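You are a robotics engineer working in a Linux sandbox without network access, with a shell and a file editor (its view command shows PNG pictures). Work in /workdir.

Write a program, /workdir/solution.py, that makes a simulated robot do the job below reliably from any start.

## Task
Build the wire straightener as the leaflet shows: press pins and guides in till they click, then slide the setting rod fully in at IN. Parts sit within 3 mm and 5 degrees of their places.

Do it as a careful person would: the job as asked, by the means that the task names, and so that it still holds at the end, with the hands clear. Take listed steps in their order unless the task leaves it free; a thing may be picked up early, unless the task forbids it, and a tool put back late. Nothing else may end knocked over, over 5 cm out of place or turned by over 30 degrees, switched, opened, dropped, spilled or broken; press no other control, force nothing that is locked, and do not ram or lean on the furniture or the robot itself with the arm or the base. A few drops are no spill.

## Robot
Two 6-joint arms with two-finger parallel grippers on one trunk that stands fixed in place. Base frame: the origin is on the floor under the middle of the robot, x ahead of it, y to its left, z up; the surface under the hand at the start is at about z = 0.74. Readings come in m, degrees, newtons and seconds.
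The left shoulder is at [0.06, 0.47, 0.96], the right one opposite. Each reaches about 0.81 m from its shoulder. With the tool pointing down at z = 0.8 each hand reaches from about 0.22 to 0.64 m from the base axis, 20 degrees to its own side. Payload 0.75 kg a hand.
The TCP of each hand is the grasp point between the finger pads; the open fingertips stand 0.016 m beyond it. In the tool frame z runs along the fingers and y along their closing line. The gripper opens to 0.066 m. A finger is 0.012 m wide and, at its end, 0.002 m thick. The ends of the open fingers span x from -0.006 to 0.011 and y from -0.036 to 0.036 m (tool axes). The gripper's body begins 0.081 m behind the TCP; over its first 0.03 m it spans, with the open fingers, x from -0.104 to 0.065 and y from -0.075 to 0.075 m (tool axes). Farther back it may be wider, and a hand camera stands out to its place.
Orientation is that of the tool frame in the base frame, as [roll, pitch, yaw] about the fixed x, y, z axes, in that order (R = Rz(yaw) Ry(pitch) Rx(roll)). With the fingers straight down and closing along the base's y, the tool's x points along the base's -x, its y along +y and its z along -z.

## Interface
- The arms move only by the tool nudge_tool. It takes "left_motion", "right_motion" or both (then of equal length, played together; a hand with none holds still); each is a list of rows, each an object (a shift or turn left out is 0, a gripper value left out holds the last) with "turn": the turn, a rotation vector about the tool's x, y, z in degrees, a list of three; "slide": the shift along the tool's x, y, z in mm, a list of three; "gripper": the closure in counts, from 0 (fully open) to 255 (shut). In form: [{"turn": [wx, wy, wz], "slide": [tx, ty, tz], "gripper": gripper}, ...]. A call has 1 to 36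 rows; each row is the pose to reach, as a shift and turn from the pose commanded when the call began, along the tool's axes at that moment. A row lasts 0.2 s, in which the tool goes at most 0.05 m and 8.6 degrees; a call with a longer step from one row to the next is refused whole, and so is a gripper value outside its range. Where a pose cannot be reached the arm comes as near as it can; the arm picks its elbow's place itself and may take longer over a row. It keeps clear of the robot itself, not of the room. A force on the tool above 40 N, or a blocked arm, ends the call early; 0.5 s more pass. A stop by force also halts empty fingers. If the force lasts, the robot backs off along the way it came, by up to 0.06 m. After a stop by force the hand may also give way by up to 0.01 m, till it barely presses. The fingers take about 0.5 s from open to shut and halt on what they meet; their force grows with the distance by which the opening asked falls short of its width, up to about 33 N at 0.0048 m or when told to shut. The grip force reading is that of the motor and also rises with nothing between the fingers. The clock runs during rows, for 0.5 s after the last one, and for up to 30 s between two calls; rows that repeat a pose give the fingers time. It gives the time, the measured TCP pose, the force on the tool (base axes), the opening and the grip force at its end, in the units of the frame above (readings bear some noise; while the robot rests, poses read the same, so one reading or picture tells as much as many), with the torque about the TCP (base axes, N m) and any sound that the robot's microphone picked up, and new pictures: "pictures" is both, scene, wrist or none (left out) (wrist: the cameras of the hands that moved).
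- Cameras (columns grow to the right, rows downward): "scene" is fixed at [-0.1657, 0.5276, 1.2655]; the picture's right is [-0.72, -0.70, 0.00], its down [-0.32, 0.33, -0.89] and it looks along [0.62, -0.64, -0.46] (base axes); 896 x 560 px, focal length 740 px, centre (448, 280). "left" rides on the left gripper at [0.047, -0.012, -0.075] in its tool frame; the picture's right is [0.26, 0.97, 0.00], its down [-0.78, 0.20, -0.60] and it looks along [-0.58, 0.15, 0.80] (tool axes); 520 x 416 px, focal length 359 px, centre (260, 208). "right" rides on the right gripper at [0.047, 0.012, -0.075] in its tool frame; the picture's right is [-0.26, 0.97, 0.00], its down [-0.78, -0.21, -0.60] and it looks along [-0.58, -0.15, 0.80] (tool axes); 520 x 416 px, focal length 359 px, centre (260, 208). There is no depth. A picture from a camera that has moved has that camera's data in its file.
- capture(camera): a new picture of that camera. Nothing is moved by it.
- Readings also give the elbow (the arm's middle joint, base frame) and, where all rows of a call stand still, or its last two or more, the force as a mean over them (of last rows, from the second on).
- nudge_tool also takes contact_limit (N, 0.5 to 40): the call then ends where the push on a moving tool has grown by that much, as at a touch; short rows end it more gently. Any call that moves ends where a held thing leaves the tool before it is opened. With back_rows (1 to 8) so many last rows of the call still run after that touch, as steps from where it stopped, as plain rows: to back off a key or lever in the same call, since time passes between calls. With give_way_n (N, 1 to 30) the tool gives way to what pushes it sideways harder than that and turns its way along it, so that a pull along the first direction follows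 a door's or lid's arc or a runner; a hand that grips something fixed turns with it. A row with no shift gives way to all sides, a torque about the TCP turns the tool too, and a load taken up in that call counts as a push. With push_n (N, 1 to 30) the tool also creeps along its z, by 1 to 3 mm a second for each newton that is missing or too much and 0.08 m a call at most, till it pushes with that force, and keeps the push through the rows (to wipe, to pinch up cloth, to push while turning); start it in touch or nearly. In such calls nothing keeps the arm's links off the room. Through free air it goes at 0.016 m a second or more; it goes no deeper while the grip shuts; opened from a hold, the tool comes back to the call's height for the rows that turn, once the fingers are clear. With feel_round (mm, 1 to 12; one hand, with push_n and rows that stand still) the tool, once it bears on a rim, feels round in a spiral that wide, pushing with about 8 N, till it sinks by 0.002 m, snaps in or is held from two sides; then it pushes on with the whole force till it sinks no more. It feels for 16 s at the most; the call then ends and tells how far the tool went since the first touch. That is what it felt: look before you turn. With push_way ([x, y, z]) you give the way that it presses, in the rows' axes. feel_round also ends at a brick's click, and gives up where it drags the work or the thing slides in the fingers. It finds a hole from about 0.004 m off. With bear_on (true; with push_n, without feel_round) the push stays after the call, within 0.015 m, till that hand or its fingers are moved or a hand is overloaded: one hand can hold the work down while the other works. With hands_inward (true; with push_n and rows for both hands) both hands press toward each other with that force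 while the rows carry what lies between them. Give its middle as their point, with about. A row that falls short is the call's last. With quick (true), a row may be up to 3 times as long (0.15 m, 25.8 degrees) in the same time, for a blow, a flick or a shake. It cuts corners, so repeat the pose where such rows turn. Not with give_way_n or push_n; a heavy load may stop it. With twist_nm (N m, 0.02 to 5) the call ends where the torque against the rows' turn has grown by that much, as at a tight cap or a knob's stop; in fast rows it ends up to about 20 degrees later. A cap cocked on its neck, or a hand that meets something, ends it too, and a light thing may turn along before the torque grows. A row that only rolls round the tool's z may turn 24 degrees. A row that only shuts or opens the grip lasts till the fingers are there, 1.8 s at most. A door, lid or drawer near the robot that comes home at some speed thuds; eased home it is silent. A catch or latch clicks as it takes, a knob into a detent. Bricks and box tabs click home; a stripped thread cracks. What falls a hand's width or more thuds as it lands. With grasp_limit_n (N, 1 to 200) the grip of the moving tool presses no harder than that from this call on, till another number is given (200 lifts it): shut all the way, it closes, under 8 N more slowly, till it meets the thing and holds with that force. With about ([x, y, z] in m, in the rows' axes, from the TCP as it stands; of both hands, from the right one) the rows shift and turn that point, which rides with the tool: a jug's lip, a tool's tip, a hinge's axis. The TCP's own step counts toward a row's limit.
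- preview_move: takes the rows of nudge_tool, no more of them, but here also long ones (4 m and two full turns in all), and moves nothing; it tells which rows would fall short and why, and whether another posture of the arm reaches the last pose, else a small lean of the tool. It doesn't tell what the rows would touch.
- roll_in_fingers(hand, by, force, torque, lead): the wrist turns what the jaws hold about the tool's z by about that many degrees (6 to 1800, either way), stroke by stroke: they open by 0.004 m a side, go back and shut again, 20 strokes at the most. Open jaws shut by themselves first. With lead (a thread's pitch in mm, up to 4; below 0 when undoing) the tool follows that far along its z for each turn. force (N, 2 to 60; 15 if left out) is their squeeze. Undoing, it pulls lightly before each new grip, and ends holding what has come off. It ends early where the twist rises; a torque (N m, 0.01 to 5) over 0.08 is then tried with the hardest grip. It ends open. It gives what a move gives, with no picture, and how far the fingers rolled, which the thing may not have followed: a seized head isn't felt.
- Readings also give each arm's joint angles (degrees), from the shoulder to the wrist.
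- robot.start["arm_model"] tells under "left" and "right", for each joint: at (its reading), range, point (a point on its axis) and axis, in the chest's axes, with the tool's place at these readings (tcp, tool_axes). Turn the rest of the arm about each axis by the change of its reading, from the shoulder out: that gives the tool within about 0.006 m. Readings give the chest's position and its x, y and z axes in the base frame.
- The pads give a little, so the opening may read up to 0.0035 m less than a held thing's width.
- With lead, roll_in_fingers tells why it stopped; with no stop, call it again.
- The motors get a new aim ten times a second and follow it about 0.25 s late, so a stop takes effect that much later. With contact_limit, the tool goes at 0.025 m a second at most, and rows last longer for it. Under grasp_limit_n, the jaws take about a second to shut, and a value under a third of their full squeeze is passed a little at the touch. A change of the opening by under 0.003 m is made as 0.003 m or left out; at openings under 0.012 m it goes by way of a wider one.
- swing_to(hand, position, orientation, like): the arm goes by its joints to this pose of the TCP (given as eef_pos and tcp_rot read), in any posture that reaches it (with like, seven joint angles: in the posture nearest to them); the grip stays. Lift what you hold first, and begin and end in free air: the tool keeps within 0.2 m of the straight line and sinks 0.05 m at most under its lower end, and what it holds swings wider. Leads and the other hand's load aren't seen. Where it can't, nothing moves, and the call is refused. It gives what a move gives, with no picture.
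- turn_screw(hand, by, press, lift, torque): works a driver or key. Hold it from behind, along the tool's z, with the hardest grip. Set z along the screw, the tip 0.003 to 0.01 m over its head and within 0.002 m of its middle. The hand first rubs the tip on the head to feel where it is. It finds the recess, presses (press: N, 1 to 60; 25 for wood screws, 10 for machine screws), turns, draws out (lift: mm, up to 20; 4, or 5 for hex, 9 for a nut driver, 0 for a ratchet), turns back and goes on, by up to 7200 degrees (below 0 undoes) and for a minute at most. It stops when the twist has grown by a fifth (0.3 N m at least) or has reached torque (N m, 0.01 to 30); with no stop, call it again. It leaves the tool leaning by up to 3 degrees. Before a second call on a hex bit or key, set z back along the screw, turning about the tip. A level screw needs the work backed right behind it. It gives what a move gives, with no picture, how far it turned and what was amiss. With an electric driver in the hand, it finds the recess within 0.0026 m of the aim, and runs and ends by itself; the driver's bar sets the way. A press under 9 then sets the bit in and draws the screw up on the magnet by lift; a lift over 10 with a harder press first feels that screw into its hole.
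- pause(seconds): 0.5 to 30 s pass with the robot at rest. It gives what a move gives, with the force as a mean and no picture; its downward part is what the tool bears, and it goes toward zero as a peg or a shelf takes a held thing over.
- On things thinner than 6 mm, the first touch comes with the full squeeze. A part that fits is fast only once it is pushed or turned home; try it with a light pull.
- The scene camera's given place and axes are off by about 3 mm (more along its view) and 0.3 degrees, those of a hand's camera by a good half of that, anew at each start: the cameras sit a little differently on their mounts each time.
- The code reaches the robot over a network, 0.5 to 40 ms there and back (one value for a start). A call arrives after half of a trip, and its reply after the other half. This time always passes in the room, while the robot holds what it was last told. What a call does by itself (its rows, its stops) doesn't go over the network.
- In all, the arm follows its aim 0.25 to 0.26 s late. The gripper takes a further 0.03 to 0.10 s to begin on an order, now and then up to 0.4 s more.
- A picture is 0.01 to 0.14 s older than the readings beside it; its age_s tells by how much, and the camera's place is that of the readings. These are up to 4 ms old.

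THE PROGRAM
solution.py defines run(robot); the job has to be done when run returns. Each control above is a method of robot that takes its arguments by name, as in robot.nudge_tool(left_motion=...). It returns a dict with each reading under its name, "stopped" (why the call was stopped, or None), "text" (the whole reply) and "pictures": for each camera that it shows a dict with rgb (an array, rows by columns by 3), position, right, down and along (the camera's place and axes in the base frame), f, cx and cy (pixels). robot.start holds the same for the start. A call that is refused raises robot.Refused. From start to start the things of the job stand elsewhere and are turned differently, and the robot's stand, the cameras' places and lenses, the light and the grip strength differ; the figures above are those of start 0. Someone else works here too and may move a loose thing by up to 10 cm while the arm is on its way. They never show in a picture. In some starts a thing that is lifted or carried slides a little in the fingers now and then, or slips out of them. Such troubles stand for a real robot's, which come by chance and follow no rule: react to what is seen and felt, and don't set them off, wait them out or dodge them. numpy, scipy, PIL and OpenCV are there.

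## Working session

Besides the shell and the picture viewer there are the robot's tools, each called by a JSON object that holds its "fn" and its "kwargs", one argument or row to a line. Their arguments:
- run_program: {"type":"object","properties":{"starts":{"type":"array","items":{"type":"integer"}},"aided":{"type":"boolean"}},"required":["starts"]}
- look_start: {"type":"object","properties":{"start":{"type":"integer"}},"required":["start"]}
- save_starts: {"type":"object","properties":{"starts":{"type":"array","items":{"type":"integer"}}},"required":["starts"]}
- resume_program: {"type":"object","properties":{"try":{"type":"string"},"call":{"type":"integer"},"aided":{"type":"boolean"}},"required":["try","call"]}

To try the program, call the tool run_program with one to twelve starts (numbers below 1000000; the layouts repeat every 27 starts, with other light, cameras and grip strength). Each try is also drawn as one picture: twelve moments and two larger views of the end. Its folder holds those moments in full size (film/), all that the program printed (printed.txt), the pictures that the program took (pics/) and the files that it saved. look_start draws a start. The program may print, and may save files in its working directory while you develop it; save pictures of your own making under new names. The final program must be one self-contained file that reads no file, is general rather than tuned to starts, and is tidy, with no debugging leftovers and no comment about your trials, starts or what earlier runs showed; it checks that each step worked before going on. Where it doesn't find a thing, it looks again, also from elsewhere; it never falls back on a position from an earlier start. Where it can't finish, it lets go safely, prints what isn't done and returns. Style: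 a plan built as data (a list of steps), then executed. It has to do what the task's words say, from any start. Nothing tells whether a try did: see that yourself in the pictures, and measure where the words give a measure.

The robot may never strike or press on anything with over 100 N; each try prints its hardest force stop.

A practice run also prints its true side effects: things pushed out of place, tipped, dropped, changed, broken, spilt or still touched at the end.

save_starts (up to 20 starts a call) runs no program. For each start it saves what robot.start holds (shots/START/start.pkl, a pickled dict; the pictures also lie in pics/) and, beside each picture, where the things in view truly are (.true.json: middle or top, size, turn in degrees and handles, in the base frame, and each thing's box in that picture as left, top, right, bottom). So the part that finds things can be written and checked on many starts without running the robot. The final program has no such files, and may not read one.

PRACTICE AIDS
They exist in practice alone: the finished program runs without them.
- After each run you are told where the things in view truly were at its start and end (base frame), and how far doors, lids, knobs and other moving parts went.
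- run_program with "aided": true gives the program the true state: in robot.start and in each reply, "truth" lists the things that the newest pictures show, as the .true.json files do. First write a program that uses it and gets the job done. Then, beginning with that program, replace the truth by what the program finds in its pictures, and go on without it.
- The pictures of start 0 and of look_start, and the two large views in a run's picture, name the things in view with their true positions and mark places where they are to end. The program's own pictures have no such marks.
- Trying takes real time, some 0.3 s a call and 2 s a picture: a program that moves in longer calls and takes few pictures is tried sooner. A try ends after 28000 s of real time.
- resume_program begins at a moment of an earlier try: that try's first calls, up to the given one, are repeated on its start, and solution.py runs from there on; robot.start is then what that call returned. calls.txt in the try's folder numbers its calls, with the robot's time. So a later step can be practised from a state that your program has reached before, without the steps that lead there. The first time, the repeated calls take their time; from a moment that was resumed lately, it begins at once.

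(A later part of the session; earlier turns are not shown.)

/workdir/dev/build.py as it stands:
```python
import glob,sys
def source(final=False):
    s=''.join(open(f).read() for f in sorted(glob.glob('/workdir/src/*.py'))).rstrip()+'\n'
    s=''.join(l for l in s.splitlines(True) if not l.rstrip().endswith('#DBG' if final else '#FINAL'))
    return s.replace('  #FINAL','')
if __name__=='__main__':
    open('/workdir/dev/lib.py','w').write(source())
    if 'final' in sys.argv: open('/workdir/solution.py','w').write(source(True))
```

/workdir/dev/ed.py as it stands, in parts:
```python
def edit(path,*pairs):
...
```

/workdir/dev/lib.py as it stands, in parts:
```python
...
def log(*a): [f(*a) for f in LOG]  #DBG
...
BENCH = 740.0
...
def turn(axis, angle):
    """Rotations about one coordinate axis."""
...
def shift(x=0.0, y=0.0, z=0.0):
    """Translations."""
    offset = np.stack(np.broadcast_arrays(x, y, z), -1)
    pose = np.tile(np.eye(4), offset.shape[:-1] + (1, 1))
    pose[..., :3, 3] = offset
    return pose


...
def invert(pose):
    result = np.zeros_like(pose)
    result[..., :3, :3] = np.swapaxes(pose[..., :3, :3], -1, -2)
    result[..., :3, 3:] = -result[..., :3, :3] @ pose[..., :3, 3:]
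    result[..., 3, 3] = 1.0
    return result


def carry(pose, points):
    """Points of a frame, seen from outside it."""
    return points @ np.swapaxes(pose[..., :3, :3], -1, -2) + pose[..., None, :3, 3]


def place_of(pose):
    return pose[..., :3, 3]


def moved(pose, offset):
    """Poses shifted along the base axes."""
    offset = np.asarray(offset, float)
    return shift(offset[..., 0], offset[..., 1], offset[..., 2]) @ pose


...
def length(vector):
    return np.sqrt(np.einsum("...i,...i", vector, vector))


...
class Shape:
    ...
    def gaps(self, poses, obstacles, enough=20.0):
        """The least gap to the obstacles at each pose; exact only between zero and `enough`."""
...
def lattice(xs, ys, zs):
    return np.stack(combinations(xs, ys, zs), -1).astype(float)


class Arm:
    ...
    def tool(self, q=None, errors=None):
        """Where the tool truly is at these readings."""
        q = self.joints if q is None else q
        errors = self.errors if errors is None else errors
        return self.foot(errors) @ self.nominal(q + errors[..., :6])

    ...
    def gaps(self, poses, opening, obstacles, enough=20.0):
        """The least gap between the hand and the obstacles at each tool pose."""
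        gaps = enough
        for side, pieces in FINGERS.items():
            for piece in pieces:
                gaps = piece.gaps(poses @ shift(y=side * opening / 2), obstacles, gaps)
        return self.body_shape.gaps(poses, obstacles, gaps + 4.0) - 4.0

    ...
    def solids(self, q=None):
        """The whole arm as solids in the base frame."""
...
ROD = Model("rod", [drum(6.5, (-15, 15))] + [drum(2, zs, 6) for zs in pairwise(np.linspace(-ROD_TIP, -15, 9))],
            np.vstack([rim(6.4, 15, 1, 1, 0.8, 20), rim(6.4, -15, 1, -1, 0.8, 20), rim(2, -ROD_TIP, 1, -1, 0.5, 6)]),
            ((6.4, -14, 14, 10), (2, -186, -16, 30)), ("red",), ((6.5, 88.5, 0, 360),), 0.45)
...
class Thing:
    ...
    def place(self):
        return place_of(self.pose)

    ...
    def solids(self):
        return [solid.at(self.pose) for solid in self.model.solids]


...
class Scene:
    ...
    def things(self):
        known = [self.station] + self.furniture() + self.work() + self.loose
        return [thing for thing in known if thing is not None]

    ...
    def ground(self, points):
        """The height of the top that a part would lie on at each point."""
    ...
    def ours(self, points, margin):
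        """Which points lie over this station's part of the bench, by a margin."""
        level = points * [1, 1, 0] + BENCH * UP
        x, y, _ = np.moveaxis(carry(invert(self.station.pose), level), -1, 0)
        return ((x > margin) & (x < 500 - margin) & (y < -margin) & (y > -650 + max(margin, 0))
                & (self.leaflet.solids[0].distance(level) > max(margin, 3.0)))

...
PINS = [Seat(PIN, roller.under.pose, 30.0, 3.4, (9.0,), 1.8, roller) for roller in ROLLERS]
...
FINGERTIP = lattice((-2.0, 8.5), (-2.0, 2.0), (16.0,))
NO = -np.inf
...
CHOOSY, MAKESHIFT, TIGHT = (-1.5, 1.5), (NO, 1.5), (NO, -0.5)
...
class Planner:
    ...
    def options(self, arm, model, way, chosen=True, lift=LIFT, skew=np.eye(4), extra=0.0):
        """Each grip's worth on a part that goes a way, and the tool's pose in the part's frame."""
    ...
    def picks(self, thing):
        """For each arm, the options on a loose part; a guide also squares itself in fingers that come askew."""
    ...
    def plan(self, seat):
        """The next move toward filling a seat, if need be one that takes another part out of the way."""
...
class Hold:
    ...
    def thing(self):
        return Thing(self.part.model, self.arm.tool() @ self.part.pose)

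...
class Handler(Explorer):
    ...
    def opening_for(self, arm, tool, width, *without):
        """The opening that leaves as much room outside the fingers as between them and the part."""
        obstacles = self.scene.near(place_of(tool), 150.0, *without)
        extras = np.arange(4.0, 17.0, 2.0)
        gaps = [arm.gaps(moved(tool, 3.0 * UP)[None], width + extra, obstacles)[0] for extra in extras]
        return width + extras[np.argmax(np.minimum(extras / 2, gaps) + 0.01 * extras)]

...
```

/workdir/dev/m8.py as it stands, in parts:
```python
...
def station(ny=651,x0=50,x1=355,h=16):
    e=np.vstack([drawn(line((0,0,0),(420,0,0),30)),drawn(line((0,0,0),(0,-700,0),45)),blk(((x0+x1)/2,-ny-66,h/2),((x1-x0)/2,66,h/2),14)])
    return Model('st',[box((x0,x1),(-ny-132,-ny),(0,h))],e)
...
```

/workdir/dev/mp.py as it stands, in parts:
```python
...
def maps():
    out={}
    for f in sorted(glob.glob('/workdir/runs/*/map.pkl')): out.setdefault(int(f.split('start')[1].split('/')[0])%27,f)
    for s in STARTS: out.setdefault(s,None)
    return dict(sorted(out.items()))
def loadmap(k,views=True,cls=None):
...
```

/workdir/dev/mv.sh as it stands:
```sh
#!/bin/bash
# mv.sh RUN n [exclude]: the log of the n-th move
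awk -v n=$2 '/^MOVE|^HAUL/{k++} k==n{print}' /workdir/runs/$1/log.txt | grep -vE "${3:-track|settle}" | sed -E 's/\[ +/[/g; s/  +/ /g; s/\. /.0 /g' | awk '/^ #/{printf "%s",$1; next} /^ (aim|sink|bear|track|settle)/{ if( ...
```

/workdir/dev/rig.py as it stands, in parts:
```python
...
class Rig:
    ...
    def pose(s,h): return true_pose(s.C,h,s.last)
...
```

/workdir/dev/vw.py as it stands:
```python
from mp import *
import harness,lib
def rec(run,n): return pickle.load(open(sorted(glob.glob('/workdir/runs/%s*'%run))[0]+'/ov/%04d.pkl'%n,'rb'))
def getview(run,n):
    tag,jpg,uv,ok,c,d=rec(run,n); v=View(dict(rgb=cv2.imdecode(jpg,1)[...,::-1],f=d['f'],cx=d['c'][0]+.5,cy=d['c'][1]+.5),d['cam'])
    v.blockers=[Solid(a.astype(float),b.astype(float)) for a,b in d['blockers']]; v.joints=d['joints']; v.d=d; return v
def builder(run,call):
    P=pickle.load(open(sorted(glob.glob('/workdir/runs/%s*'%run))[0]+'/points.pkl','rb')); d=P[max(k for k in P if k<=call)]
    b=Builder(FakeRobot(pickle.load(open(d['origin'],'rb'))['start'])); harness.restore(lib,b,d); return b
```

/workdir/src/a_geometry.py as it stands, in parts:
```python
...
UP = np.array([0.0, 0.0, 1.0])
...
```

```bash
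cd /workdir && cat src/h_find.py | sed -n 1,150p; cat src/k_eyes.py
```

```text
# ------------------------------------------------------------------ finding things

KIT = {ROD: 1, BUSH: 5, GUIDE: 2, ROLLER: 5, PIN: 5}
LYING, LEANING = (1.5, 1.5, 0.3, 0.7, 0.7, 4), (1.5, 1.5, 1.5, 7, 7, 5)   # spreads about a first guess


def best_views(views, point, others, count):
    """The nearest, steepest views that show a point."""
    probes = point + lattice((-8, 8), (-8, 8), (4,))
    views = sorted(views, key=lambda view: length(view.eye - point) / view.focal / (0.6 + unit(view.eye - point)[Z]))
    return list(islice((view for view in views if view.shows(probes, others).sum() >= 3), count))


@cache
def sketch(model, direction):
    """Some of a small model's edges as seen from a direction, and how many each stands for."""
    edges = model.outline(250.0 * unit(np.array(direction, float)))
    thinning = 1 + len(edges) // 40
    return edges[::thinning], thinning


def scan(model, poses, offsets, views, slack):
    """How well the model's edges agree with the views at each pose, shifted by each offset."""
    total, count = 0.0, 0
    middle = place_of(poses).mean(0)
    for view in views:
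        eyes = carry(invert(poses), view.eye[None])[:, 0]
        sketches = [sketch(model, tuple(direction)) for direction in np.rint(6 * unit(eyes))]
        points, tangents = map(np.vstack, zip(*(posed(pose, edges) for pose, (edges, _) in zip(poses, sketches))))
        pixels, normals = (array.astype(np.float32) for array in view.normals(points, tangents))
        shifts = (view.project(middle + offsets) - view.project(middle[None])).astype(np.float32)
        sizes, weights = np.array([(len(edges), thinning) for edges, thinning in sketches]).T
        scores = view.agreement(pixels + shifts[:, None], normals, slack * view.focal / length(view.eye - middle))
        total += np.add.reduceat(scores, np.cumsum(sizes) - sizes, axis=1) * weights
        count += sizes * weights
    return ((total - 0.1 * count) / np.sqrt(count)).T


def painted(seen, model):
    """How much the paints seen in several views are a model's; other foreign ones count a little."""
    worth = np.array([0] + [1.0 if paint in model.paints else 0.0 if paint in ("bench", "blue") else 0.25
                            for paint in PAINTS], np.float32)
    return worth[seen].sum(0) / ((seen > 0).sum(0, np.float32) + 1.0)


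def square(reach, step):
    steps = np.arange(-(reach // step), reach // step + 1) * step
    return lattice(steps, steps, [0])


class Scene:
    """What stands and lies where."""

    def __init__(self, trays):
        self.trays = [Thing(model, pose) for model, pose in zip(TRAYS, trays)]
        self.middle = place_of(trays).mean(0) * [1, 1, 0] + BENCH * UP
        self.station = self.leaflet = self.stand = self.bed = None
        self.loose = []
        self.fitted = {}      # seat -> the part that stands in it
        self.seated = set()   # the seats whose part is at home

    def work(self):
        """The bed with what stands in it."""
        return [self.bed, *self.fitted.values()]

    def furniture(self):
        """What stands on the bench and has to stay where it is."""
        return self.trays + [self.leaflet, self.stand]

    def things(self):
        known = [self.station] + self.furniture() + self.work() + self.loose
        return [thing for thing in known if thing is not None]

    def firm(self):
        """The bed with the parts whose place in it is certain."""
        return [self.bed, *(thing for seat, thing in self.fitted.items() if seat in self.seated)]

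    def assembly(self):
        return Assembly([Thing(thing.model, invert(self.bed.pose) @ thing.pose) for thing in self.firm()])

    def put(self, seat, height):
        """Notes how far from home the part in a seat stands; None if it is at home."""
        self.fitted[seat].pose = self.bed.pose @ seat.pose @ shift(z=height or 0.0)
        self.seated = self.seated | {seat} if height is None else self.seated - {seat}

    def left(self, seat):
        """How far from home the part in a seat stands."""
        return seat.stance(invert(self.bed.pose) @ self.fitted[seat].pose)[0]

    def move_bed(self, pose):
        """Puts the bed, level on the bench, and its parts at another place on the map."""
        before, self.bed.pose = self.bed.pose, flat_pose(*place_of(pose)[:2], BED_TOP, heading(pose[:3, X]))
        for thing in self.fitted.values():
            thing.pose = self.bed.pose @ invert(before) @ thing.pose

    def imagined(self, bed):
        """The scene as it would be with the bed at another pose and no part left lying about."""
        scene = copy(self)
        scene.loose, scene.bed = [], copy(self.bed)
        scene.fitted = {seat: copy(thing) for seat, thing in self.fitted.items()}
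        scene.move_bed(bed)
        return scene

    def forget(self, thing):
        self.loose = [other for other in self.loose if other is not thing]
        self.fitted = {seat: other for seat, other in self.fitted.items() if other is not thing}
        self.seated &= set(self.fitted)

    def solids(self, *without):
        return [solid for thing in self.things() if thing not in without for solid in thing.solids] + [TRUNK]

    def near(self, point, reach, *without):
        return [solid for solid in self.solids(*without) if solid.distance(point) < reach]

    def ground(self, points):
        """The height of the top that a part would lie on at each point."""
        heights = np.full(points.shape[:-1], BENCH)
        for thing in self.trays + [self.stand, self.bed]:
            if thing is not None:
                top = thing.solids[0].corners[:, Z].max()
                over = thing.solids[0].distance(points * [1, 1, 0] + (top - 1) * UP) < 0
                heights[over] = np.maximum(heights[over], top)
        return heights

    def clearance(self, thing):
        """How far a part is above the top that it would lie on."""
        return carry(thing.pose, thing.model.shape.points)[:, Z].min() - self.ground(thing.place[None])[0]

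    def ours(self, points, margin):
        """Which points lie over this station's part of the bench, by a margin."""
        level = points * [1, 1, 0] + BENCH * UP
        x, y, _ = np.moveaxis(carry(invert(self.station.pose), level), -1, 0)
        return ((x > margin) & (x < 500 - margin) & (y < -margin) & (y > -650 + max(margin, 0))
                & (self.leaflet.solids[0].distance(level) > max(margin, 3.0)))

    def find_furniture(self, model, views, offset, reach, yaws):
        """The bench or the leaflet, which stand somewhere about the trays."""
        poses, offsets = flat_pose(*(self.middle + offset), yaws), square(reach, 5.0)
        others = self.solids()
        scores = np.zeros((len(poses), len(offsets)))
        for view in views:
            edges = sighted(model, poses[len(poses) // 2], view, others)[::2]
            for score, pose in zip(scores, poses):
                points, tangents = posed(pose, edges)
                score += view.agreement(view.project(points + offsets[:, None]),
                                        view.normals(points, tangents)[1], 6.0).sum(-1)
        i, j = np.unravel_index(scores.argmax(), scores.shape)
        found = fit(model, moved(poses[i], offsets[j]), views, (4, 4, 0, 0, 0, 1), others, draws=300)


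# ------------------------------------------------------------------ looking about

SURVEY = ((-110, 250), (10, 270), (130, 240), (140, 110), (130, -10),
          (20, 60), (10, 170), (-110, 120), (-110, -10), (30, -80))   # ahead of and aside from the middle


class Explorer:
    """Moves the arms through free air, and makes and mends the map."""

    def __init__(self, robot):
        self.rig = Rig(robot)
        self.arms = self.rig.arms
        self.scene = self.calibration = None
        self.tints = {}
        self.unmapped = []   # room to keep out of while there is no map
        self.camera = given_camera(robot.start["pictures"]["scene"])
        self.first_views = ([self.rig.scene_view(self.camera, robot.start)]
                            + [self.look(arm, robot.start) for arm in self.arms])

    def other(self, arm):
        return self.arms[arm is self.arms[0]]

    def obstacles(self, arm):
        return (self.scene.solids() if self.scene else self.unmapped) + self.other(arm).solids()

    def travel(self, arm, goal, load=None, **options):
        """Goes to a posture by a free way."""
        if np.isnan(goal).any():
            raise Setback("out of reach")
        self.rig.resync(arm)
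        path = route(arm, goal, self.obstacles(arm), load)
        if path is None:
            raise Setback("no free way for the %s arm" % arm.hand)
        return self.rig.follow(arm, path, pace=0.55 if load else 1.0, **options)

    def travel_to_best(self, arm, postures, worth, obstacles, **options):
        """Goes to the best of some postures that has a free way; gives the reply, or None if none has."""
        for goal in postures[np.argsort(-worth)[:10]]:
            if route(arm, goal, obstacles) is not None:
                return self.travel(arm, goal, **options)
        return None

    def park(self, arm):
        if not parked(arm):
            self.travel(arm, PARKED)

    def park_both(self):
        for arm in sorted(self.arms, key=lambda arm: route(arm, PARKED, self.obstacles(arm)) is None):
            self.park(arm)

    def look(self, arm, reply=None):
        view = self.rig.hand_view(arm, reply)
        view.tint = self.tints.get(arm, view.tint)
        return view

    def view_from(self, arm, goal, load=None):
        return self.look(arm, self.travel(arm, goal, load, picture=True, rests=1))

    def pictures_of(self, place, count):
        """Slanting pictures of a place on the bench from several sides, by the nearer hand."""
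        arm = min(self.arms, key=lambda arm: length(arm.shoulder - place))
        self.park(self.other(arm))
        self.rig.grip(arm, OPEN)
        target, obstacles, views = place * [1, 1, 0] + (BED_TOP + 10.0) * UP, self.obstacles(arm), []
        q = viewpoints(arm, target, 230.0, obstacles, (45, 60))
        for _ in range(count):
            apart = [angle_between(place_of(arm.camera(q)) - target, view.eye - target) for view in views]
            worth = np.min(apart + [np.full(len(q), 60.0)], 0) - abs(q - arm.joints).max(1) / 6.0
            reply = self.travel_to_best(arm, q, worth, obstacles, picture=True, rests=1)
            views += [self.look(arm, reply)] if reply else []
        return views

    def post(self, arm, points, postures, liking):
        """Brings a hand's camera to watch points at which the other hand works in the given postures.

        `liking` rates the directions from which to look, from 0 to 1.
        """
        worker, middle = self.other(arm), points.mean(0)
        busy = [solid for q in postures for solid in worker.solids(q)]
        obstacles = self.obstacles(arm) + busy
        self.rig.grip(arm, OPEN)
        q = np.vstack([viewpoints(arm, middle, distance, obstacles, (25, 40, 55, 75))
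                       for distance in (180.0, 230.0, 290.0)])
        room = np.min([solid.distance(arm.forearm(q)).min(-1) - 30.0 for solid in busy], 0)
        room = np.minimum(room, arm.gaps(arm.tool(q), OPEN, busy, 45.0))
        q, room = q[room > 25.0], room[room > 25.0]
        eyes = place_of(arm.camera(q))
        screens = worker.solids(postures[0]) + self.scene.near(middle, 200.0)
        shown = np.mean([~np.any([solid.hides(point, eyes) for solid in screens], 0) for point in points], 0)
        across = liking(unit(eyes - middle))
        worth = across * np.sqrt(shown) - length(eyes - middle) / 600 + room / 200 - abs(q - arm.joints).max(1) / 1000
        if len(q): k = worth.argmax(); log('  post across %.2f shown %.2f at %.0f room %.0f of %d' % (across[k], shown[k], length(eyes[k] - middle), room[k], len(q)))  #DBG
        self.travel_to_best(arm, q, worth, obstacles)

    def side_view(self, worker):
        """A picture by the hand that is posted to watch the other, else by the scene camera."""
        witness = self.other(worker)
        return self.rig.scene_view(self.calibration.scene_pose()) if parked(witness) else self.look(witness)

    def tour(self, middle):
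        """Pictures of the whole bench from both hands, in postures unlike each other."""
        views = []
        for arm in self.arms:
            self.park(self.other(arm))
            self.rig.grip(arm, OPEN)
            for ahead, aside in SURVEY:
                obstacles = self.obstacles(arm)
                q = viewpoints(arm, middle + [ahead, -arm.sign * aside, 10.0], 260.0, obstacles)
                unlike = [length(q[:, 3:] - view.joints[3:]) for view in views if view.arm is arm]
                worth = (np.min(unlike + [np.full(len(q), 70.0)], 0) / 60.0
                         - 2.0 * arm.camera(q)[:, Z, Z] - abs(q - arm.joints).max(1) / 120.0)
                reply = self.travel_to_best(arm, q, worth, obstacles, picture=True, rests=1)
                views += [self.look(arm, reply)] if reply else []
            self.park(arm)
        return views

    def survey(self):
        """Calibrates on the trays and maps the bench."""
        views = list(self.first_views)
        for aside in (0.0, -25.0, 15.0):
            for arm in self.arms:
                self.rig.swing(arm, PARKED + [aside, 0, 0, 0, 0, 0])
            views.append(self.rig.scene_view(self.camera))
            trays = find_trays([view for view in views if view.arm is None])
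            if trays is not None:
                break
        else:
            raise Setback("the kit trays are not to be seen")
        x, y, _ = middle = np.append(trays[:, :2].mean(0), BENCH)
        self.unmapped = [box((0, 1200), (-1200, 1200), (600, BENCH + 80)),
                         box((x + 190, 1200), (-1200, 1200), (BENCH, 1050)),
                         box((x - 110, 1200), (-1200, y - 330), (BENCH, BENCH + 150))]
        views += self.tour(middle)
        self.calibration = Calibration(self.arms, self.camera, trays)
        used = [view for view in views if self.calibration.add(view)]
        if self.calibration.polish(views) > 0.4 or min(
                sum(view.arm is arm for view in used) for arm in self.arms) < 4:
            raise Setback("the cameras could not be calibrated")
        self.scene = self.map_bench(views)

    def map_bench(self, views):
        scene = Scene(self.calibration.tray_poses())
        bare = scene.middle + lattice(np.arange(-160, 170, 12), np.arange(-110, 111, 12), [0])
        for camera in {view.arm for view in views}:
            hues = np.vstack([sample(view.hues, view.project(bare[view.shows(bare)]) / 2)
                              for view in views if view.arm is camera])
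            tint = np.median(hues, 0)
            for _ in range(3):
                tint = np.median(hues[(abs(hues - tint) < [0.15, 0.04]).all(-1)], 0)
            self.tints[camera] = tint
        for view in views:
            view.forget()
            view.tint = self.tints[view.arm]
        scene.station = scene.find_furniture(STATION, views, (-190, 305, 0), 55, np.arange(-3, 3.1, 1))
        scene.leaflet = scene.find_furniture(LEAFLET, views, (200, 0, 0), 110, np.arange(-9, 9.1, 1.5))
        scene.bed = scene.find_block(BED, views, BED_TOP)
        scene.stand = scene.find_block(STAND, views, BENCH)
        if None in (scene.station, scene.leaflet, scene.bed, scene.stand):
            raise Setback("the bench, the leaflet, the bed or the rod's stand is not to be seen")
        scene.find_rod(views)
        Search(scene, views, scene.middle, 400.0).run()
        return scene
```

```bash
cd /workdir && head -5 runs/026_start1043/calls.txt; wc -l runs/026_start1043/calls.txt; bash dev/mv.sh 025_start1016 14 'xxx' | head -12;  bash dev/mv.sh 025_start1016 15 'xxx' | head -14; bash dev/mv.sh 022_start17 14 'xxx' | head -12; cat dev/mp.py; ls dbg | head -40
```

```text
1 1.4 s swing_to
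2 3.2 s swing_to
3 3.2 s capture
4 5.4 s nudge_tool
5 9.0 s nudge_tool
984 runs/026_start1043/calls.txt

MOVE pin right [438.3 -153.7 749.0 ] final worth 15.5 tilt 30 t 797 
 refit pin [0.5 0.5 -0.9] 0.80 63 #203
 track [-0.5 1.1 -2.7] [0.0 0.2 -0.0 -0.1 0.1 0.0 ] [1.0, 2.3, 2.1] | [2.0 -3.3 3.1] [-0.1 0.1 -0.3 -0.2 0.1 -0.1] [-3.0, -3.3, 1.7] | [0.0 2.0 -4.2] [-0.1 0.3 -0.1 -0.3 0.1 0.0 ] [1.3, 1.8, 1.5]
 settle [0.0 2.0 -4.2] | [-0.8 0.6 -0.4]
 gripped 20.6 of 21.6 from 35.6 [-0.8 0.6 -0.4] 
 gauge [-1.0 1.1 0.5 0.7 0.2 0.8] 0.68 0.68 46 #204
 gauge [0.7 0.3 -1.4 0.2 0.5 0.2] 0.66 0.66 46 #205
 bed [-0.8 -1.0 0.8 -0.2 -0.2 -0.1] 0.78 218 #206
 post across 1.00 shown 0.75 at 180 room 45 of 670 
 aim [-0.5 1.4] -3.3 0.5
 gauge [0.1 -0.1 -0.2 0.3 -0.1 0.3] 0.64 0.64 46 #207

MOVE pin right [324.1 0.1 748.8] final worth 12.2 tilt 47 t 893 
 refit pin [-0.7 -0.7 -0.9] 0.61 41 #218
 track [1.0 -0.2 -1.3] [0.0 0.1 -0.1 0.2 0.2 0.1] [1.8, 1.6, 2.6] | [-0.1 2.3 1.2] [0.0 0.2 -0.5 -0.1 0.4 0.3] [-3.7, -4.0, 3.8] | [-2.3 -5.7 -2.3] [-0.0 0.3 -0.0 -0.1 0.2 0.1] [-5.5, -4.1, 7.8]
 settle [-2.3 -5.7 -2.3] | [-2.3 -6.0 -1.9] | [-2.6 -4.7 -1.7] | [-1.6 0.3 0.1] | [-1.7 -0.0 -0.0 ]
 gripped 20.6 of 21.6 from 29.6 [-1.7 -0.0 -0.0 ] 
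 gauge [-3.7 1.4 -3.1 0.4 0.3 0.3] 0.70 0.70 32 #219
 gauge [-0.6 -0.5 1.8 -0.1 0.2 -0.0 ] 0.69 0.69 31 #220
 bed [-0.1 -0.6 0.7 -0.0 -0.3 0.0 ] 0.77 237 #221
 post across 0.96 shown 1.00 at 180 room 45 of 526 
 aim [1.6 -0.4] -5.5 0.1
 gauge [0.3 0.3 -1.1 0.1 0.3 0.1] 0.73 0.73 30 #222
 cross 0.00 [-34 -2 13 27 38 45 41 31 20 10 -21] [-0.3 2.2 0.9] 0.73 32 0.85 60 #223
 bed [-0.0 -0.2 0.6 -0.4 -0.5 -0.2] 0.72 230 #224

MOVE pin right [435.8 -162.2 749.0 ] final worth 15.4 tilt 29 t 798 
 refit pin [-2.8 -0.7 -1.2] 0.74 63 #176
 track [3.1 -0.1 4.0 ] [-0.0 -0.4 0.2 -0.0 0.1 -0.1] [4.4, 6.6, -3.8] | [-0.3 0.2 0.8] [0.0 -0.4 0.0 -0.0 0.4 -0.1] [3.0, 5.1, -1.2] | [-0.5 2.1 -6.1] [-0.1 0.1 -0.0 -0.0 0.4 -0.0 ] [1.1, 1.9, 2.5]
 settle [-0.5 2.1 -6.1] | [0.6 -1.1 2.5] | [-0.1 0.6 0.3]
 gripped 20.5 of 21.6 from 37.6 [-0.1 0.6 0.3] 
 gauge [-0.8 -1.9 0.3 -0.5 0.3 -0.6] 0.72 0.72 51 #177
 gauge [0.6 -0.4 -1.2 -0.4 0.3 -0.5] 0.59 0.59 49 #178
 bed [-0.9 -1.3 0.0 0.3 0.6 -0.3] 0.68 237 #179
 post across 0.99 shown 1.00 at 180 room 45 of 689 
 aim [2.1 0.4] -1.6 0.9 | [1.4 0.7] -4.6 0.3
 gauge [-0.0 0.0 -0.0 -0.2 -0.2 -0.3] 0.62 0.62 49 #180
from m1 import *
import lib
MODELS={m.name:m for m in list(KIT)+[STATION,LEAFLET,STAND,BED]}
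def scene_of(L):
    sc=Scene(np.array([P for n,P in L if n=='tray']))
    for n,P in L:
        if n in('station','leaflet','stand','bed'): setattr(sc,n,Thing(MODELS[n],P))
        elif n!='tray': sc.loose.append(Thing(MODELS[n],P))
    return sc
def maps():
    out={}
    for f in sorted(glob.glob('/workdir/runs/*/map.pkl')): out.setdefault(int(f.split('start')[1].split('/')[0])%27,f)
    for s in STARTS: out.setdefault(s,None)
    return dict(sorted(out.items()))
def loadmap(k,views=True,cls=None):
    f=maps()[k] if isinstance(k,int) else k
    if f is None:
        rig,c,V,truth=load(k); e=(cls or Explorer)(rig.robot); e.scene=scene_of(pickle.load(open(f'../dbg/map_{k}.pkl','rb')))
        for a,b in zip(e.arms,rig.arms): a.errors=b.errors; a.joints=PARKED.copy()
        import f1; f1.tint(V,e.scene.middle); return e,V
    d=pickle.load(open(f,'rb')); e=(cls or Explorer)(FakeRobot(d['start'])); e.scene=scene_of(d['things']); V=[]
    for a,er in zip(e.arms,d['errors']): a.errors=er; a.joints=PARKED.copy()
    for i,q,P,png,fo,ce,bl in d['views'] if views else ():
        v=View(dict(rgb=cv2.imdecode(png,1),f=fo,cx=ce[0]+.5,cy=ce[1]+.5),P,None if i is None else e.arms[i]); v.joints=q; v.blockers=[Solid(*b) for b in bl]; v.tint=d['tints'][2 if i is None else i]; V.append(v)
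    return e,V
def ov2(view,model,pose,r,s,others=()):
    im=overlay(view,Model('',[],drawn(line((0,0,0),(0,0,.1),1),-UP)),pose,r,s); e=sighted(model,pose,view,others); uv,n=view.normals(*posed(pose,e)); off,cl=view.edge_search(uv,n,1.5); c=view.project(place_of(pose)[None])[0]
    for p,g in zip((uv-c+r)*s,(cl>.25)&(abs(off)<1)): cv2.circle(im,(int(round(p[0])),int(round(p[1]))),1,(0,255,0) if g else (255,0,255),-1)
    return im
C.pkl
a.png
b.png
bedavg.npy
cal14.pkl
cal21.pkl
cal6.pkl
cal9.pkl
cal_0.pkl
cal_1.pkl
cal_10.pkl
cal_16.pkl
cal_20.pkl
cal_25.pkl
cal_4.pkl
cal_7.pkl
cal_8.pkl
calb14.pkl
calb21.pkl
calb6.pkl
calb9.pkl
fl.txt
gcases.pkl
grasps.pkl
load.txt
ls.pkl
m0.png
m1.png
m2.png
map_0.pkl
map_1.pkl
map_10.pkl
map_16.pkl
map_20.pkl
map_25.pkl
map_4.pkl
map_7.pkl
map_8.pkl
p21.png
p6.png
```

```bash
cd /workdir/dev && export OMP_NUM_THREADS=1 && cat > gf.py <<'E'
from mp import *
np.set_printoptions(precision=1,suppress=True,linewidth=220)
SP=4.0*turn(Z,np.arange(0,360,90))[:,:3,X]
for k in maps():
    b,_=loadmap(k,False,Builder); sc=b.scene; pl=b.planner; out=[]
    for t in sc.loose:
        x,y,_=carry(invert(sc.station.pose),t.place[None])[0]
        e=min(x,-y,500-x)
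        if e<50 and t.model is not ROD:
            pl.least,pl.margin=CHOOSY; p=pl.picks(t)
            w0=max(w.max() for w,_ in p.values())
            way=[(moved(t.pose,a),t) for a in SP]
            w1=max(pl.options(a,t.model,way)[0].max() for a in b.arms)
            out.append('%s e%.0f %.1f/%.1f'%(t.model.name,e,w0,w1))
    print(k,' | '.join(out),flush=True)
E
time python gf.py
```

```text
0 pin e18 9.9/9.9 | roller e25 7.3/7.2 | pin e44 10.0/10.0 | roller e18 7.2/7.2
1 roller e16 7.1/7.0 | roller e45 7.3/7.3 | pin e19 9.9/9.9 | roller e17 7.1/6.9
2 roller e29 7.2/7.1 | roller e32 10.0/10.0 | pin e43 10.0/10.0 | bush e40 10.0/10.0 | bush e14 10.0/10.0 | bush e17 10.0/10.0
3 bush e30 10.0/10.0 | roller e18 7.1/7.0 | pin e47 10.0/10.0 | pin e44 8.8/6.8 | bush e49 10.0/10.0
4 roller e50 10.0/10.0 | bush e17 9.9/9.9 | roller e39 9.9/9.9 | pin e36 9.9/9.2
5 roller e36 7.9/7.8 | pin e47 4.4/-inf | roller e18 7.2/7.2 | bush e7 10.0/10.0
6 pin e26 9.9/9.9 | roller e23 6.8/6.7 | bush e19 9.9/9.9 | pin e46 9.9/9.9 | bush e20 10.0/10.0 | bush e19 10.0/10.0
7 bush e45 9.9/9.9 | roller e7 9.9/9.9 | bush e29 10.0/10.0 | roller e1 7.9/7.2 | pin e34 10.0/10.0
8 roller e30 9.9/9.9 | roller e38 7.5/7.5 | bush e7 10.0/10.0 | pin e32 10.0/10.0
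9 pin e32 9.8/9.8 | bush e15 10.0/10.0 | roller e17 6.8/6.6 | roller e41 7.2/7.2 | bush e27 10.0/10.0 | roller e18 7.2/7.2
10 bush e17 10.0/10.0 | roller e26 6.5/6.3 | roller e22 7.1/7.1 | pin e39 9.9/9.9 | roller e29 7.3/7.3
11 roller e41 7.4/7.4 | roller e21 6.9/6.9 | bush e46 10.0/10.0 | roller e4 7.3/7.3
12 pin e46 10.0/10.0 | pin e30 9.9/9.9 | roller e17 7.3/7.1 | bush e36 9.9/6.3 | roller e25 7.0/6.9 | bush e11 10.0/10.0
13 roller e31 10.0/10.0 | roller e30 7.2/7.1 | roller e28 7.1/7.0 | bush e43 10.0/10.0 | bush e26 10.0/10.0 | bush e9 10.0/10.0
14 roller e33 10.0/10.0 | bush e26 9.9/9.9 | roller e24 6.9/6.9 | pin e23 10.0/9.9 | pin e48 7.3/6.7
15 roller e22 7.3/7.3 | roller e25 7.1/7.1 | roller e21 7.0/7.0 | roller e19 7.5/7.5 | bush e32 9.6/9.4
16 roller e32 10.0/9.3 | roller e23 6.9/6.9 | bush e14 9.9/9.9 | pin e48 5.3/4.3 | bush e28 10.0/10.0 | bush e13 10.0/10.0
17 roller e24 7.3/7.1 | bush e24 10.0/10.0 | bush e15 10.0/10.0 | bush e16 10.0/10.0 | pin e32 10.0/10.0
18 bush e22 10.0/10.0 | roller e45 10.0/10.0 | roller e19 7.3/7.0 | pin e50 5.0/-inf | bush e15 9.9/9.8 | bush e39 10.0/9.9
19 roller e36 9.9/8.7 | bush e31 10.0/10.0 | roller e19 6.8/6.7 | pin e35 10.0/10.0 | bush e12 10.0/10.0 | roller e21 7.2/7.2 | bush e10 10.0/10.0
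20 roller e22 6.9/6.8 | roller e20 7.4/7.2 | pin e39 10.0/10.0
21 bush e40 10.0/10.0 | roller e9 7.2/6.8 | roller e32 7.2/7.1 | roller e6 7.2/7.1
22 roller e32 10.0/9.7 | bush e13 10.0/10.0 | roller e33 10.0/8.8 | pin e29 9.9/9.9 | pin e48 9.8/9.8
23 pin e46 9.9/9.9 | roller e28 6.5/6.4 | roller e19 7.3/7.2 | bush e25 10.0/9.9 | roller e27 7.0/7.0 | bush e16 10.0/10.0 | roller e17 7.2/7.2 | bush e10 10.0/10.0
24 pin e36 9.9/9.9 | bush e35 9.9/8.1 | bush e30 10.0/10.0 | roller e17 6.9/6.9 | roller e33 7.5/7.5
25 bush e38 9.9/9.9 | pin e29 10.0/10.0 | roller e21 7.2/7.2 | pin e38 10.0/10.0 | bush e24 10.0/10.0
26 roller e18 7.2/7.2 | roller e36 7.2/7.2 | roller e27 7.0/7.0
real	1m52.279s
user	1m49.658s
sys	0m2.407s
```

```bash
cd /workdir/dev && export OMP_NUM_THREADS=1 && cat ed.py && python - <<'E'
from ed import edit
edit('i_grips','''        way = [(thing.pose, thing)]
        picks = {arm''','''        at_risk = self.margin > 0 and not self.scene.ours(thing.place, 50.0)
        way = [(moved(thing.pose, aside), thing) for aside in (SPARE_ROOM if at_risk else [0.0 * UP])]
        picks = {arm''',
'''CHOOSY, MAKESHIFT, TIGHT = (-1.5, 1.5), (NO, 1.5), (NO, -0.5)
''','''CHOOSY, MAKESHIFT, TIGHT = (-1.5, 1.5), (NO, 1.5), (NO, -0.5)
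SPARE_ROOM = 4.0 * turn(Z, np.arange(0, 360, 90))[:, :3, X]   # round a grip on a part that could fall off the bench
''')
E
grep -n "def moved" -A8 ../src/a_geometry.py; python build.py; (time python p1.py 17 5 18 > ../dbg/p1_a.txt 2>&1 &  python p1.py 12 16 3 > ../dbg/p1_b.txt 2>&1; wait); cat ../dbg/p1_a.txt ../dbg/p1_b.txt
```

```text
def edit(path,*pairs):
    p='/workdir/src/'+path+'.py'; s=open(p).read()
    for old,new in zip(pairs[::2],pairs[1::2]):
        if isinstance(old,tuple):
            assert s.count(old[0])==1,(path,old[0],s.count(old[0]))
            a=s.index(old[0]); b=s.index(old[1],a+1) if old[1] else len(s); s=s[:a]+new+s[b:]
        else:
            assert s.count(old)==1,(path,old,s.count(old)); s=s.replace(old,new)
    open(p,'w').write(s)
96:def moved(pose, offset):
97-    """Poses shifted along the base axes."""
98-    offset = np.asarray(offset, float)
99-    return shift(offset[..., 0], offset[..., 1], offset[..., 2]) @ pose
100-
101-
102-def flat_pose(x, y, z, yaw):
103-    return shift(x, y, z) @ turn(Z, yaw)
104-
17 58s 4 bL1/20 bL0/20 bL0/20 bL0/20 bL60/14 rL0/17 rL1/16 rL0/16 rL21/15 rL36/14[0.86 0.23 290] pL19/19pl0 pL30/18pl0 pL49/16pl0 pR29/15pl0 pR43/10pl0 (10.0) gR>15/15 (10.0) gL30/11pl0 (9.2) gL>35/13 (9.2) gR50/12pl10 (-inf) Hl75 (9.3) roL>10/21 (9.3) roR9/18<0>!postpr50
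5 39s 4 bR36/18 bR26/19 bR9/19 bR45/14 bR55/10[0.85 0.44 290] rR30/14 rR19/15 rR9/16 rR40/12 rL>25/17 rR10/15 pR35/18pr30 pR19/19pr20 pR10/20pr10 pR21/13pr20 pR>*15/20 pR49/18pr10 (-inf) Hr-77 (10.0) gR29/11pr0 (6.4) gR>15/16 (6.4) gL45/11pr20 (9.3) roL18/19<76>pl60
18 49s 3 bR9/20 bL15/19 bL5/20 bR10/19 bR20/19 rL18/18 rL14/16 rL6/16 rL15/15 rL20/15 pR10/20pr10 pR19/19pl10 pR44/17pl0 pL35/13pl10 pR>*15/18 pR44/18pl0 (9.9) gR55/11pr0 (9.9) gR>29/19 (9.9) gL0/20pl0 (9.0) roL14/19<95>pl60
12 47s 3 clear: rL>*46/9 bL40/18 bL25/19 bL15/19[0.96 0.44 290] bL25/14 bL30/12 rL40/14 rL31/15 rL19/15 rL24/14 rL15/15 pR35/18pr30 pL44/17pl20 pL29/16pl10 pR30/18pl20 pR34/16pl10 (6.8) gR41/16pr20 (9.4) gR>1/17 (9.4) gL30/12pl10 (9.3) roL14/19<34>pl60
16 40s 4 bR35/18 bL35/17 bL40/16 bL20/19 bR46/10 rL20/13 rL35/14 rR45/11 rL20/15 rL29/8 pR30/18pr30 pR35/18pr30 pR26/14pr20 pR34/9pl20 pR>4/21 pR44/18pl20 (5.7) gR>46/13 (5.7) gR55/12pr20 (9.5) gR>0/14 (9.5) gL40/9pl10 (9.1) roL13/19<34>pl50
3 40s 3 bR35/17 bL31/18 bL20/18 bL35/17 bL25/16 rL41/14 rL29/15 rL20/16 rL29/14 rL30/12 pR35/18pr30 pR45/16pl30 pR21/14pl20 pR31/15pl20 pR35/13pl10 (6.7) gR>1/18 (6.7) gR40/12pr20 (9.1) gR>*45/9 (9.1) gL30/11pl10 (9.3) roL14/19<37>pl60
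real	2m27.314s
user	2m23.458s
sys	0m0.968s
```

```bash
cd /workdir/dev && export OMP_NUM_THREADS=1 && cat > gg.py <<'E'
from vw import *
import re
np.set_printoptions(precision=1,suppress=True,linewidth=200)
for run,k in [('025_start1016',15),('023_start125',15),('022_start17',15)]:
    d=sorted(glob.glob('/workdir/runs/%s*'%run))[0]; m=open(d+'/log.txt').read().split('\nMOVE ')[k]
    call=int(re.search(r'#\d+ c(\d+)',m)[1]); b=builder(run,call); pl=b.planner
    seat=[s for s in PINS if s not in b.scene.fitted][0]
    mv=pl.plan(seat); arm=mv.arm; th=mv.thing; tool=th.pose@mv.approach
    print(run,arm.hand,th.place,'axis',th.pose[:3,2]*100,'stop',mv.stop is not None,'worth %.1f'%mv.worth,pl.least,pl.margin,'z',100*tool[:3,2],'y',100*tool[:3,1],'w',mv.width,'tcp',place_of(tool))
    op=b.opening_for(arm,tool,mv.width,th); print(' opening',op)
    for t in b.scene.things():
        if t is th: continue
        g=arm.gaps(tool@shift(z=-np.array([24,18,12,9,6,3,0.])),op,t.solids,9.0)
        if g.min()<8.9: print('  ',t.model.name,g, t.solids[0].corners[:,2].max())
    for s in (1,-1): print('   tip',carry(tool,FINGERTIP+[0,s*op/2,0]).mean(0))
    print('  tray',[c[:2] for c in b.scene.trays[1].solids[0].corners if c[2]>745 and length(c-th.place)<80],[c[:2] for c in b.scene.trays[0].solids[0].corners if c[2]>745 and length(c-th.place)<80])
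E
python gg.py
```

```text
025_start1016 right [324.1   0.1 748.8] axis [ 78.  -59.5  19.4] stop False worth 9.0 -1.5 1.5 z [ -1.1  55.3 -83.3] y [44.8 74.8 49. ] w 21.6 tcp [339.8 -18.3 762.5]
 opening 29.6
   station [9.  9.  9.  7.7 5.2 2.7 0.2] 755.9995691758851
   tray [9.  9.  9.  7.4 4.9 3.7 3.6] 756.0
   tip [343.3   2.8 757.3]
   tip [330.1 -19.3 742.8]
  tray [array([352.9,  24.5])] []
023_start125 right [323.1   1.4 748.9] axis [ 75.4 -62.9  18.7] stop False worth 8.8 -1.5 1.5 z [  0.8  55.7 -83. ] y [48.3 72.5 49.1] w 21.6 tcp [338.1 -17.7 762.4]
 opening 29.6
   station [9.  9.  9.  7.6 5.1 2.6 0.1] 755.9993413616326
   tray [9.  9.  9.  7.4 4.9 3.6 3.5] 756.0
   tip [342.5   3.3 757.3]
   tip [328.2 -18.2 742.7]
  tray [array([351.8,  24.5])] []
022_start17 right [321.7  -8.7 748.9] axis [ 77.5 -60.3  19.1] stop False worth 9.9 -1.5 1.5 z [-23.9  63.4 -73.6] y [45.6 74.2 49.1] w 21.6 tcp [340.  -27.7 760.5]
 opening 27.6
   station [ 9.   9.   8.6  6.4  4.2  2.  -0.2] 756.0006157313202
   tray [9.  7.4 5.7 4.1 4.2 3.  1. ] 756.0
   tip [339.7  -6.6 757. ]
   tip [327.1 -27.  743.5]
  tray [array([350.7,  16. ])] []
```

```bash
cd /workdir/dev && export OMP_NUM_THREADS=1 && python - <<'E'
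from ed import edit
edit('i_grips','''        at_risk = self.margin > 0 and not self.scene.ours(thing.place, 50.0)
        way = [(moved(thing.pose, aside), thing) for aside in (SPARE_ROOM if at_risk else [0.0 * UP])]
''','''        way = [(thing.pose, thing)]
        if self.margin > 0 and self.scene.ground(thing.place[None])[0] == BENCH and not self.scene.ours(thing.place, 45):
            way += [(pose, thing, self.scene.station) for pose in moved(thing.pose, SPARE_ROOM)]
''',
'''SPARE_ROOM = 4.0 * turn(Z, np.arange(0, 360, 90))[:, :3, X]   # round a grip on a part that could fall off the bench
''','''SPARE_ROOM = lattice((-3, 3), (-3, 3), (-3,))   # round a grip on a part that a nudge could send off the bench
''')
E
python build.py; python gg.py; (python p1.py 17 0 1 2 3 4 5 6 7 8 9 10 11 12 > ../dbg/p1_a.txt 2>&1 &  python p1.py 13 14 15 16 18 19 20 21 22 23 24 25 26 > ../dbg/p1_b.txt 2>&1; wait) ; cat ../dbg/p1_a.txt ../dbg/p1_b.txt
```

```text
025_start1016 right [324.1   0.1 748.8] axis [ 78.  -59.5  19.4] stop False worth 9.3 -1.5 1.5 z [-16.7  60.9 -77.6] y [44.8 74.8 49. ] w 21.6 tcp [341.7 -18.6 761.3]
 opening 27.6
   station [9.  9.  9.  7.1 4.8 2.4 0.1] 755.9995691758851
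   tray [9.  9.  8.2 5.8 4.7 3.9 3.5] 756.0
   tip [342.4   2.3 756.9]
   tip [330.  -18.3 743.4]
  tray [array([352.9,  24.5])] []
023_start125 right [323.1   1.4 748.9] axis [ 75.4 -62.9  18.7] stop False worth 8.8 -1.5 1.5 z [ -6.8  59.1 -80.4] y [48.3 72.5 49.1] w 21.6 tcp [339.1 -18.  761.9]
 opening 27.6
   station [9.  9.  9.  7.6 5.1 2.7 0.3] 755.9993413616326
   tray [9.  9.  8.8 6.3 5.  4.  3.9] 756.0
   tip [341.8   2.7 756.9]
   tip [328.5 -17.4 743.3]
  tray [array([351.8,  24.5])] []
022_start17 right [321.7  -8.7 748.9] axis [ 77.5 -60.3  19.1] stop False worth 9.0 -1.5 1.5 z [ -8.6  58.6 -80.6] y [-45.6 -74.2 -49.1] w 21.6 tcp [332.6 -25.3 763.8]
 opening 27.6
   station [9.  9.  9.  7.4 4.9 2.5 0.1] 756.0006157313202
   tray [9.  9.  8.6 6.1 4.9 4.2 3.9] 756.0
   tip [327.8 -27.2 743.1]
   tip [340.4  -6.7 756.6]
  tray [array([350.7,  16. ])] []
Still running in the background as job /tmp/bash_jobs.1000/a9a95633740a (pid 12580).
```

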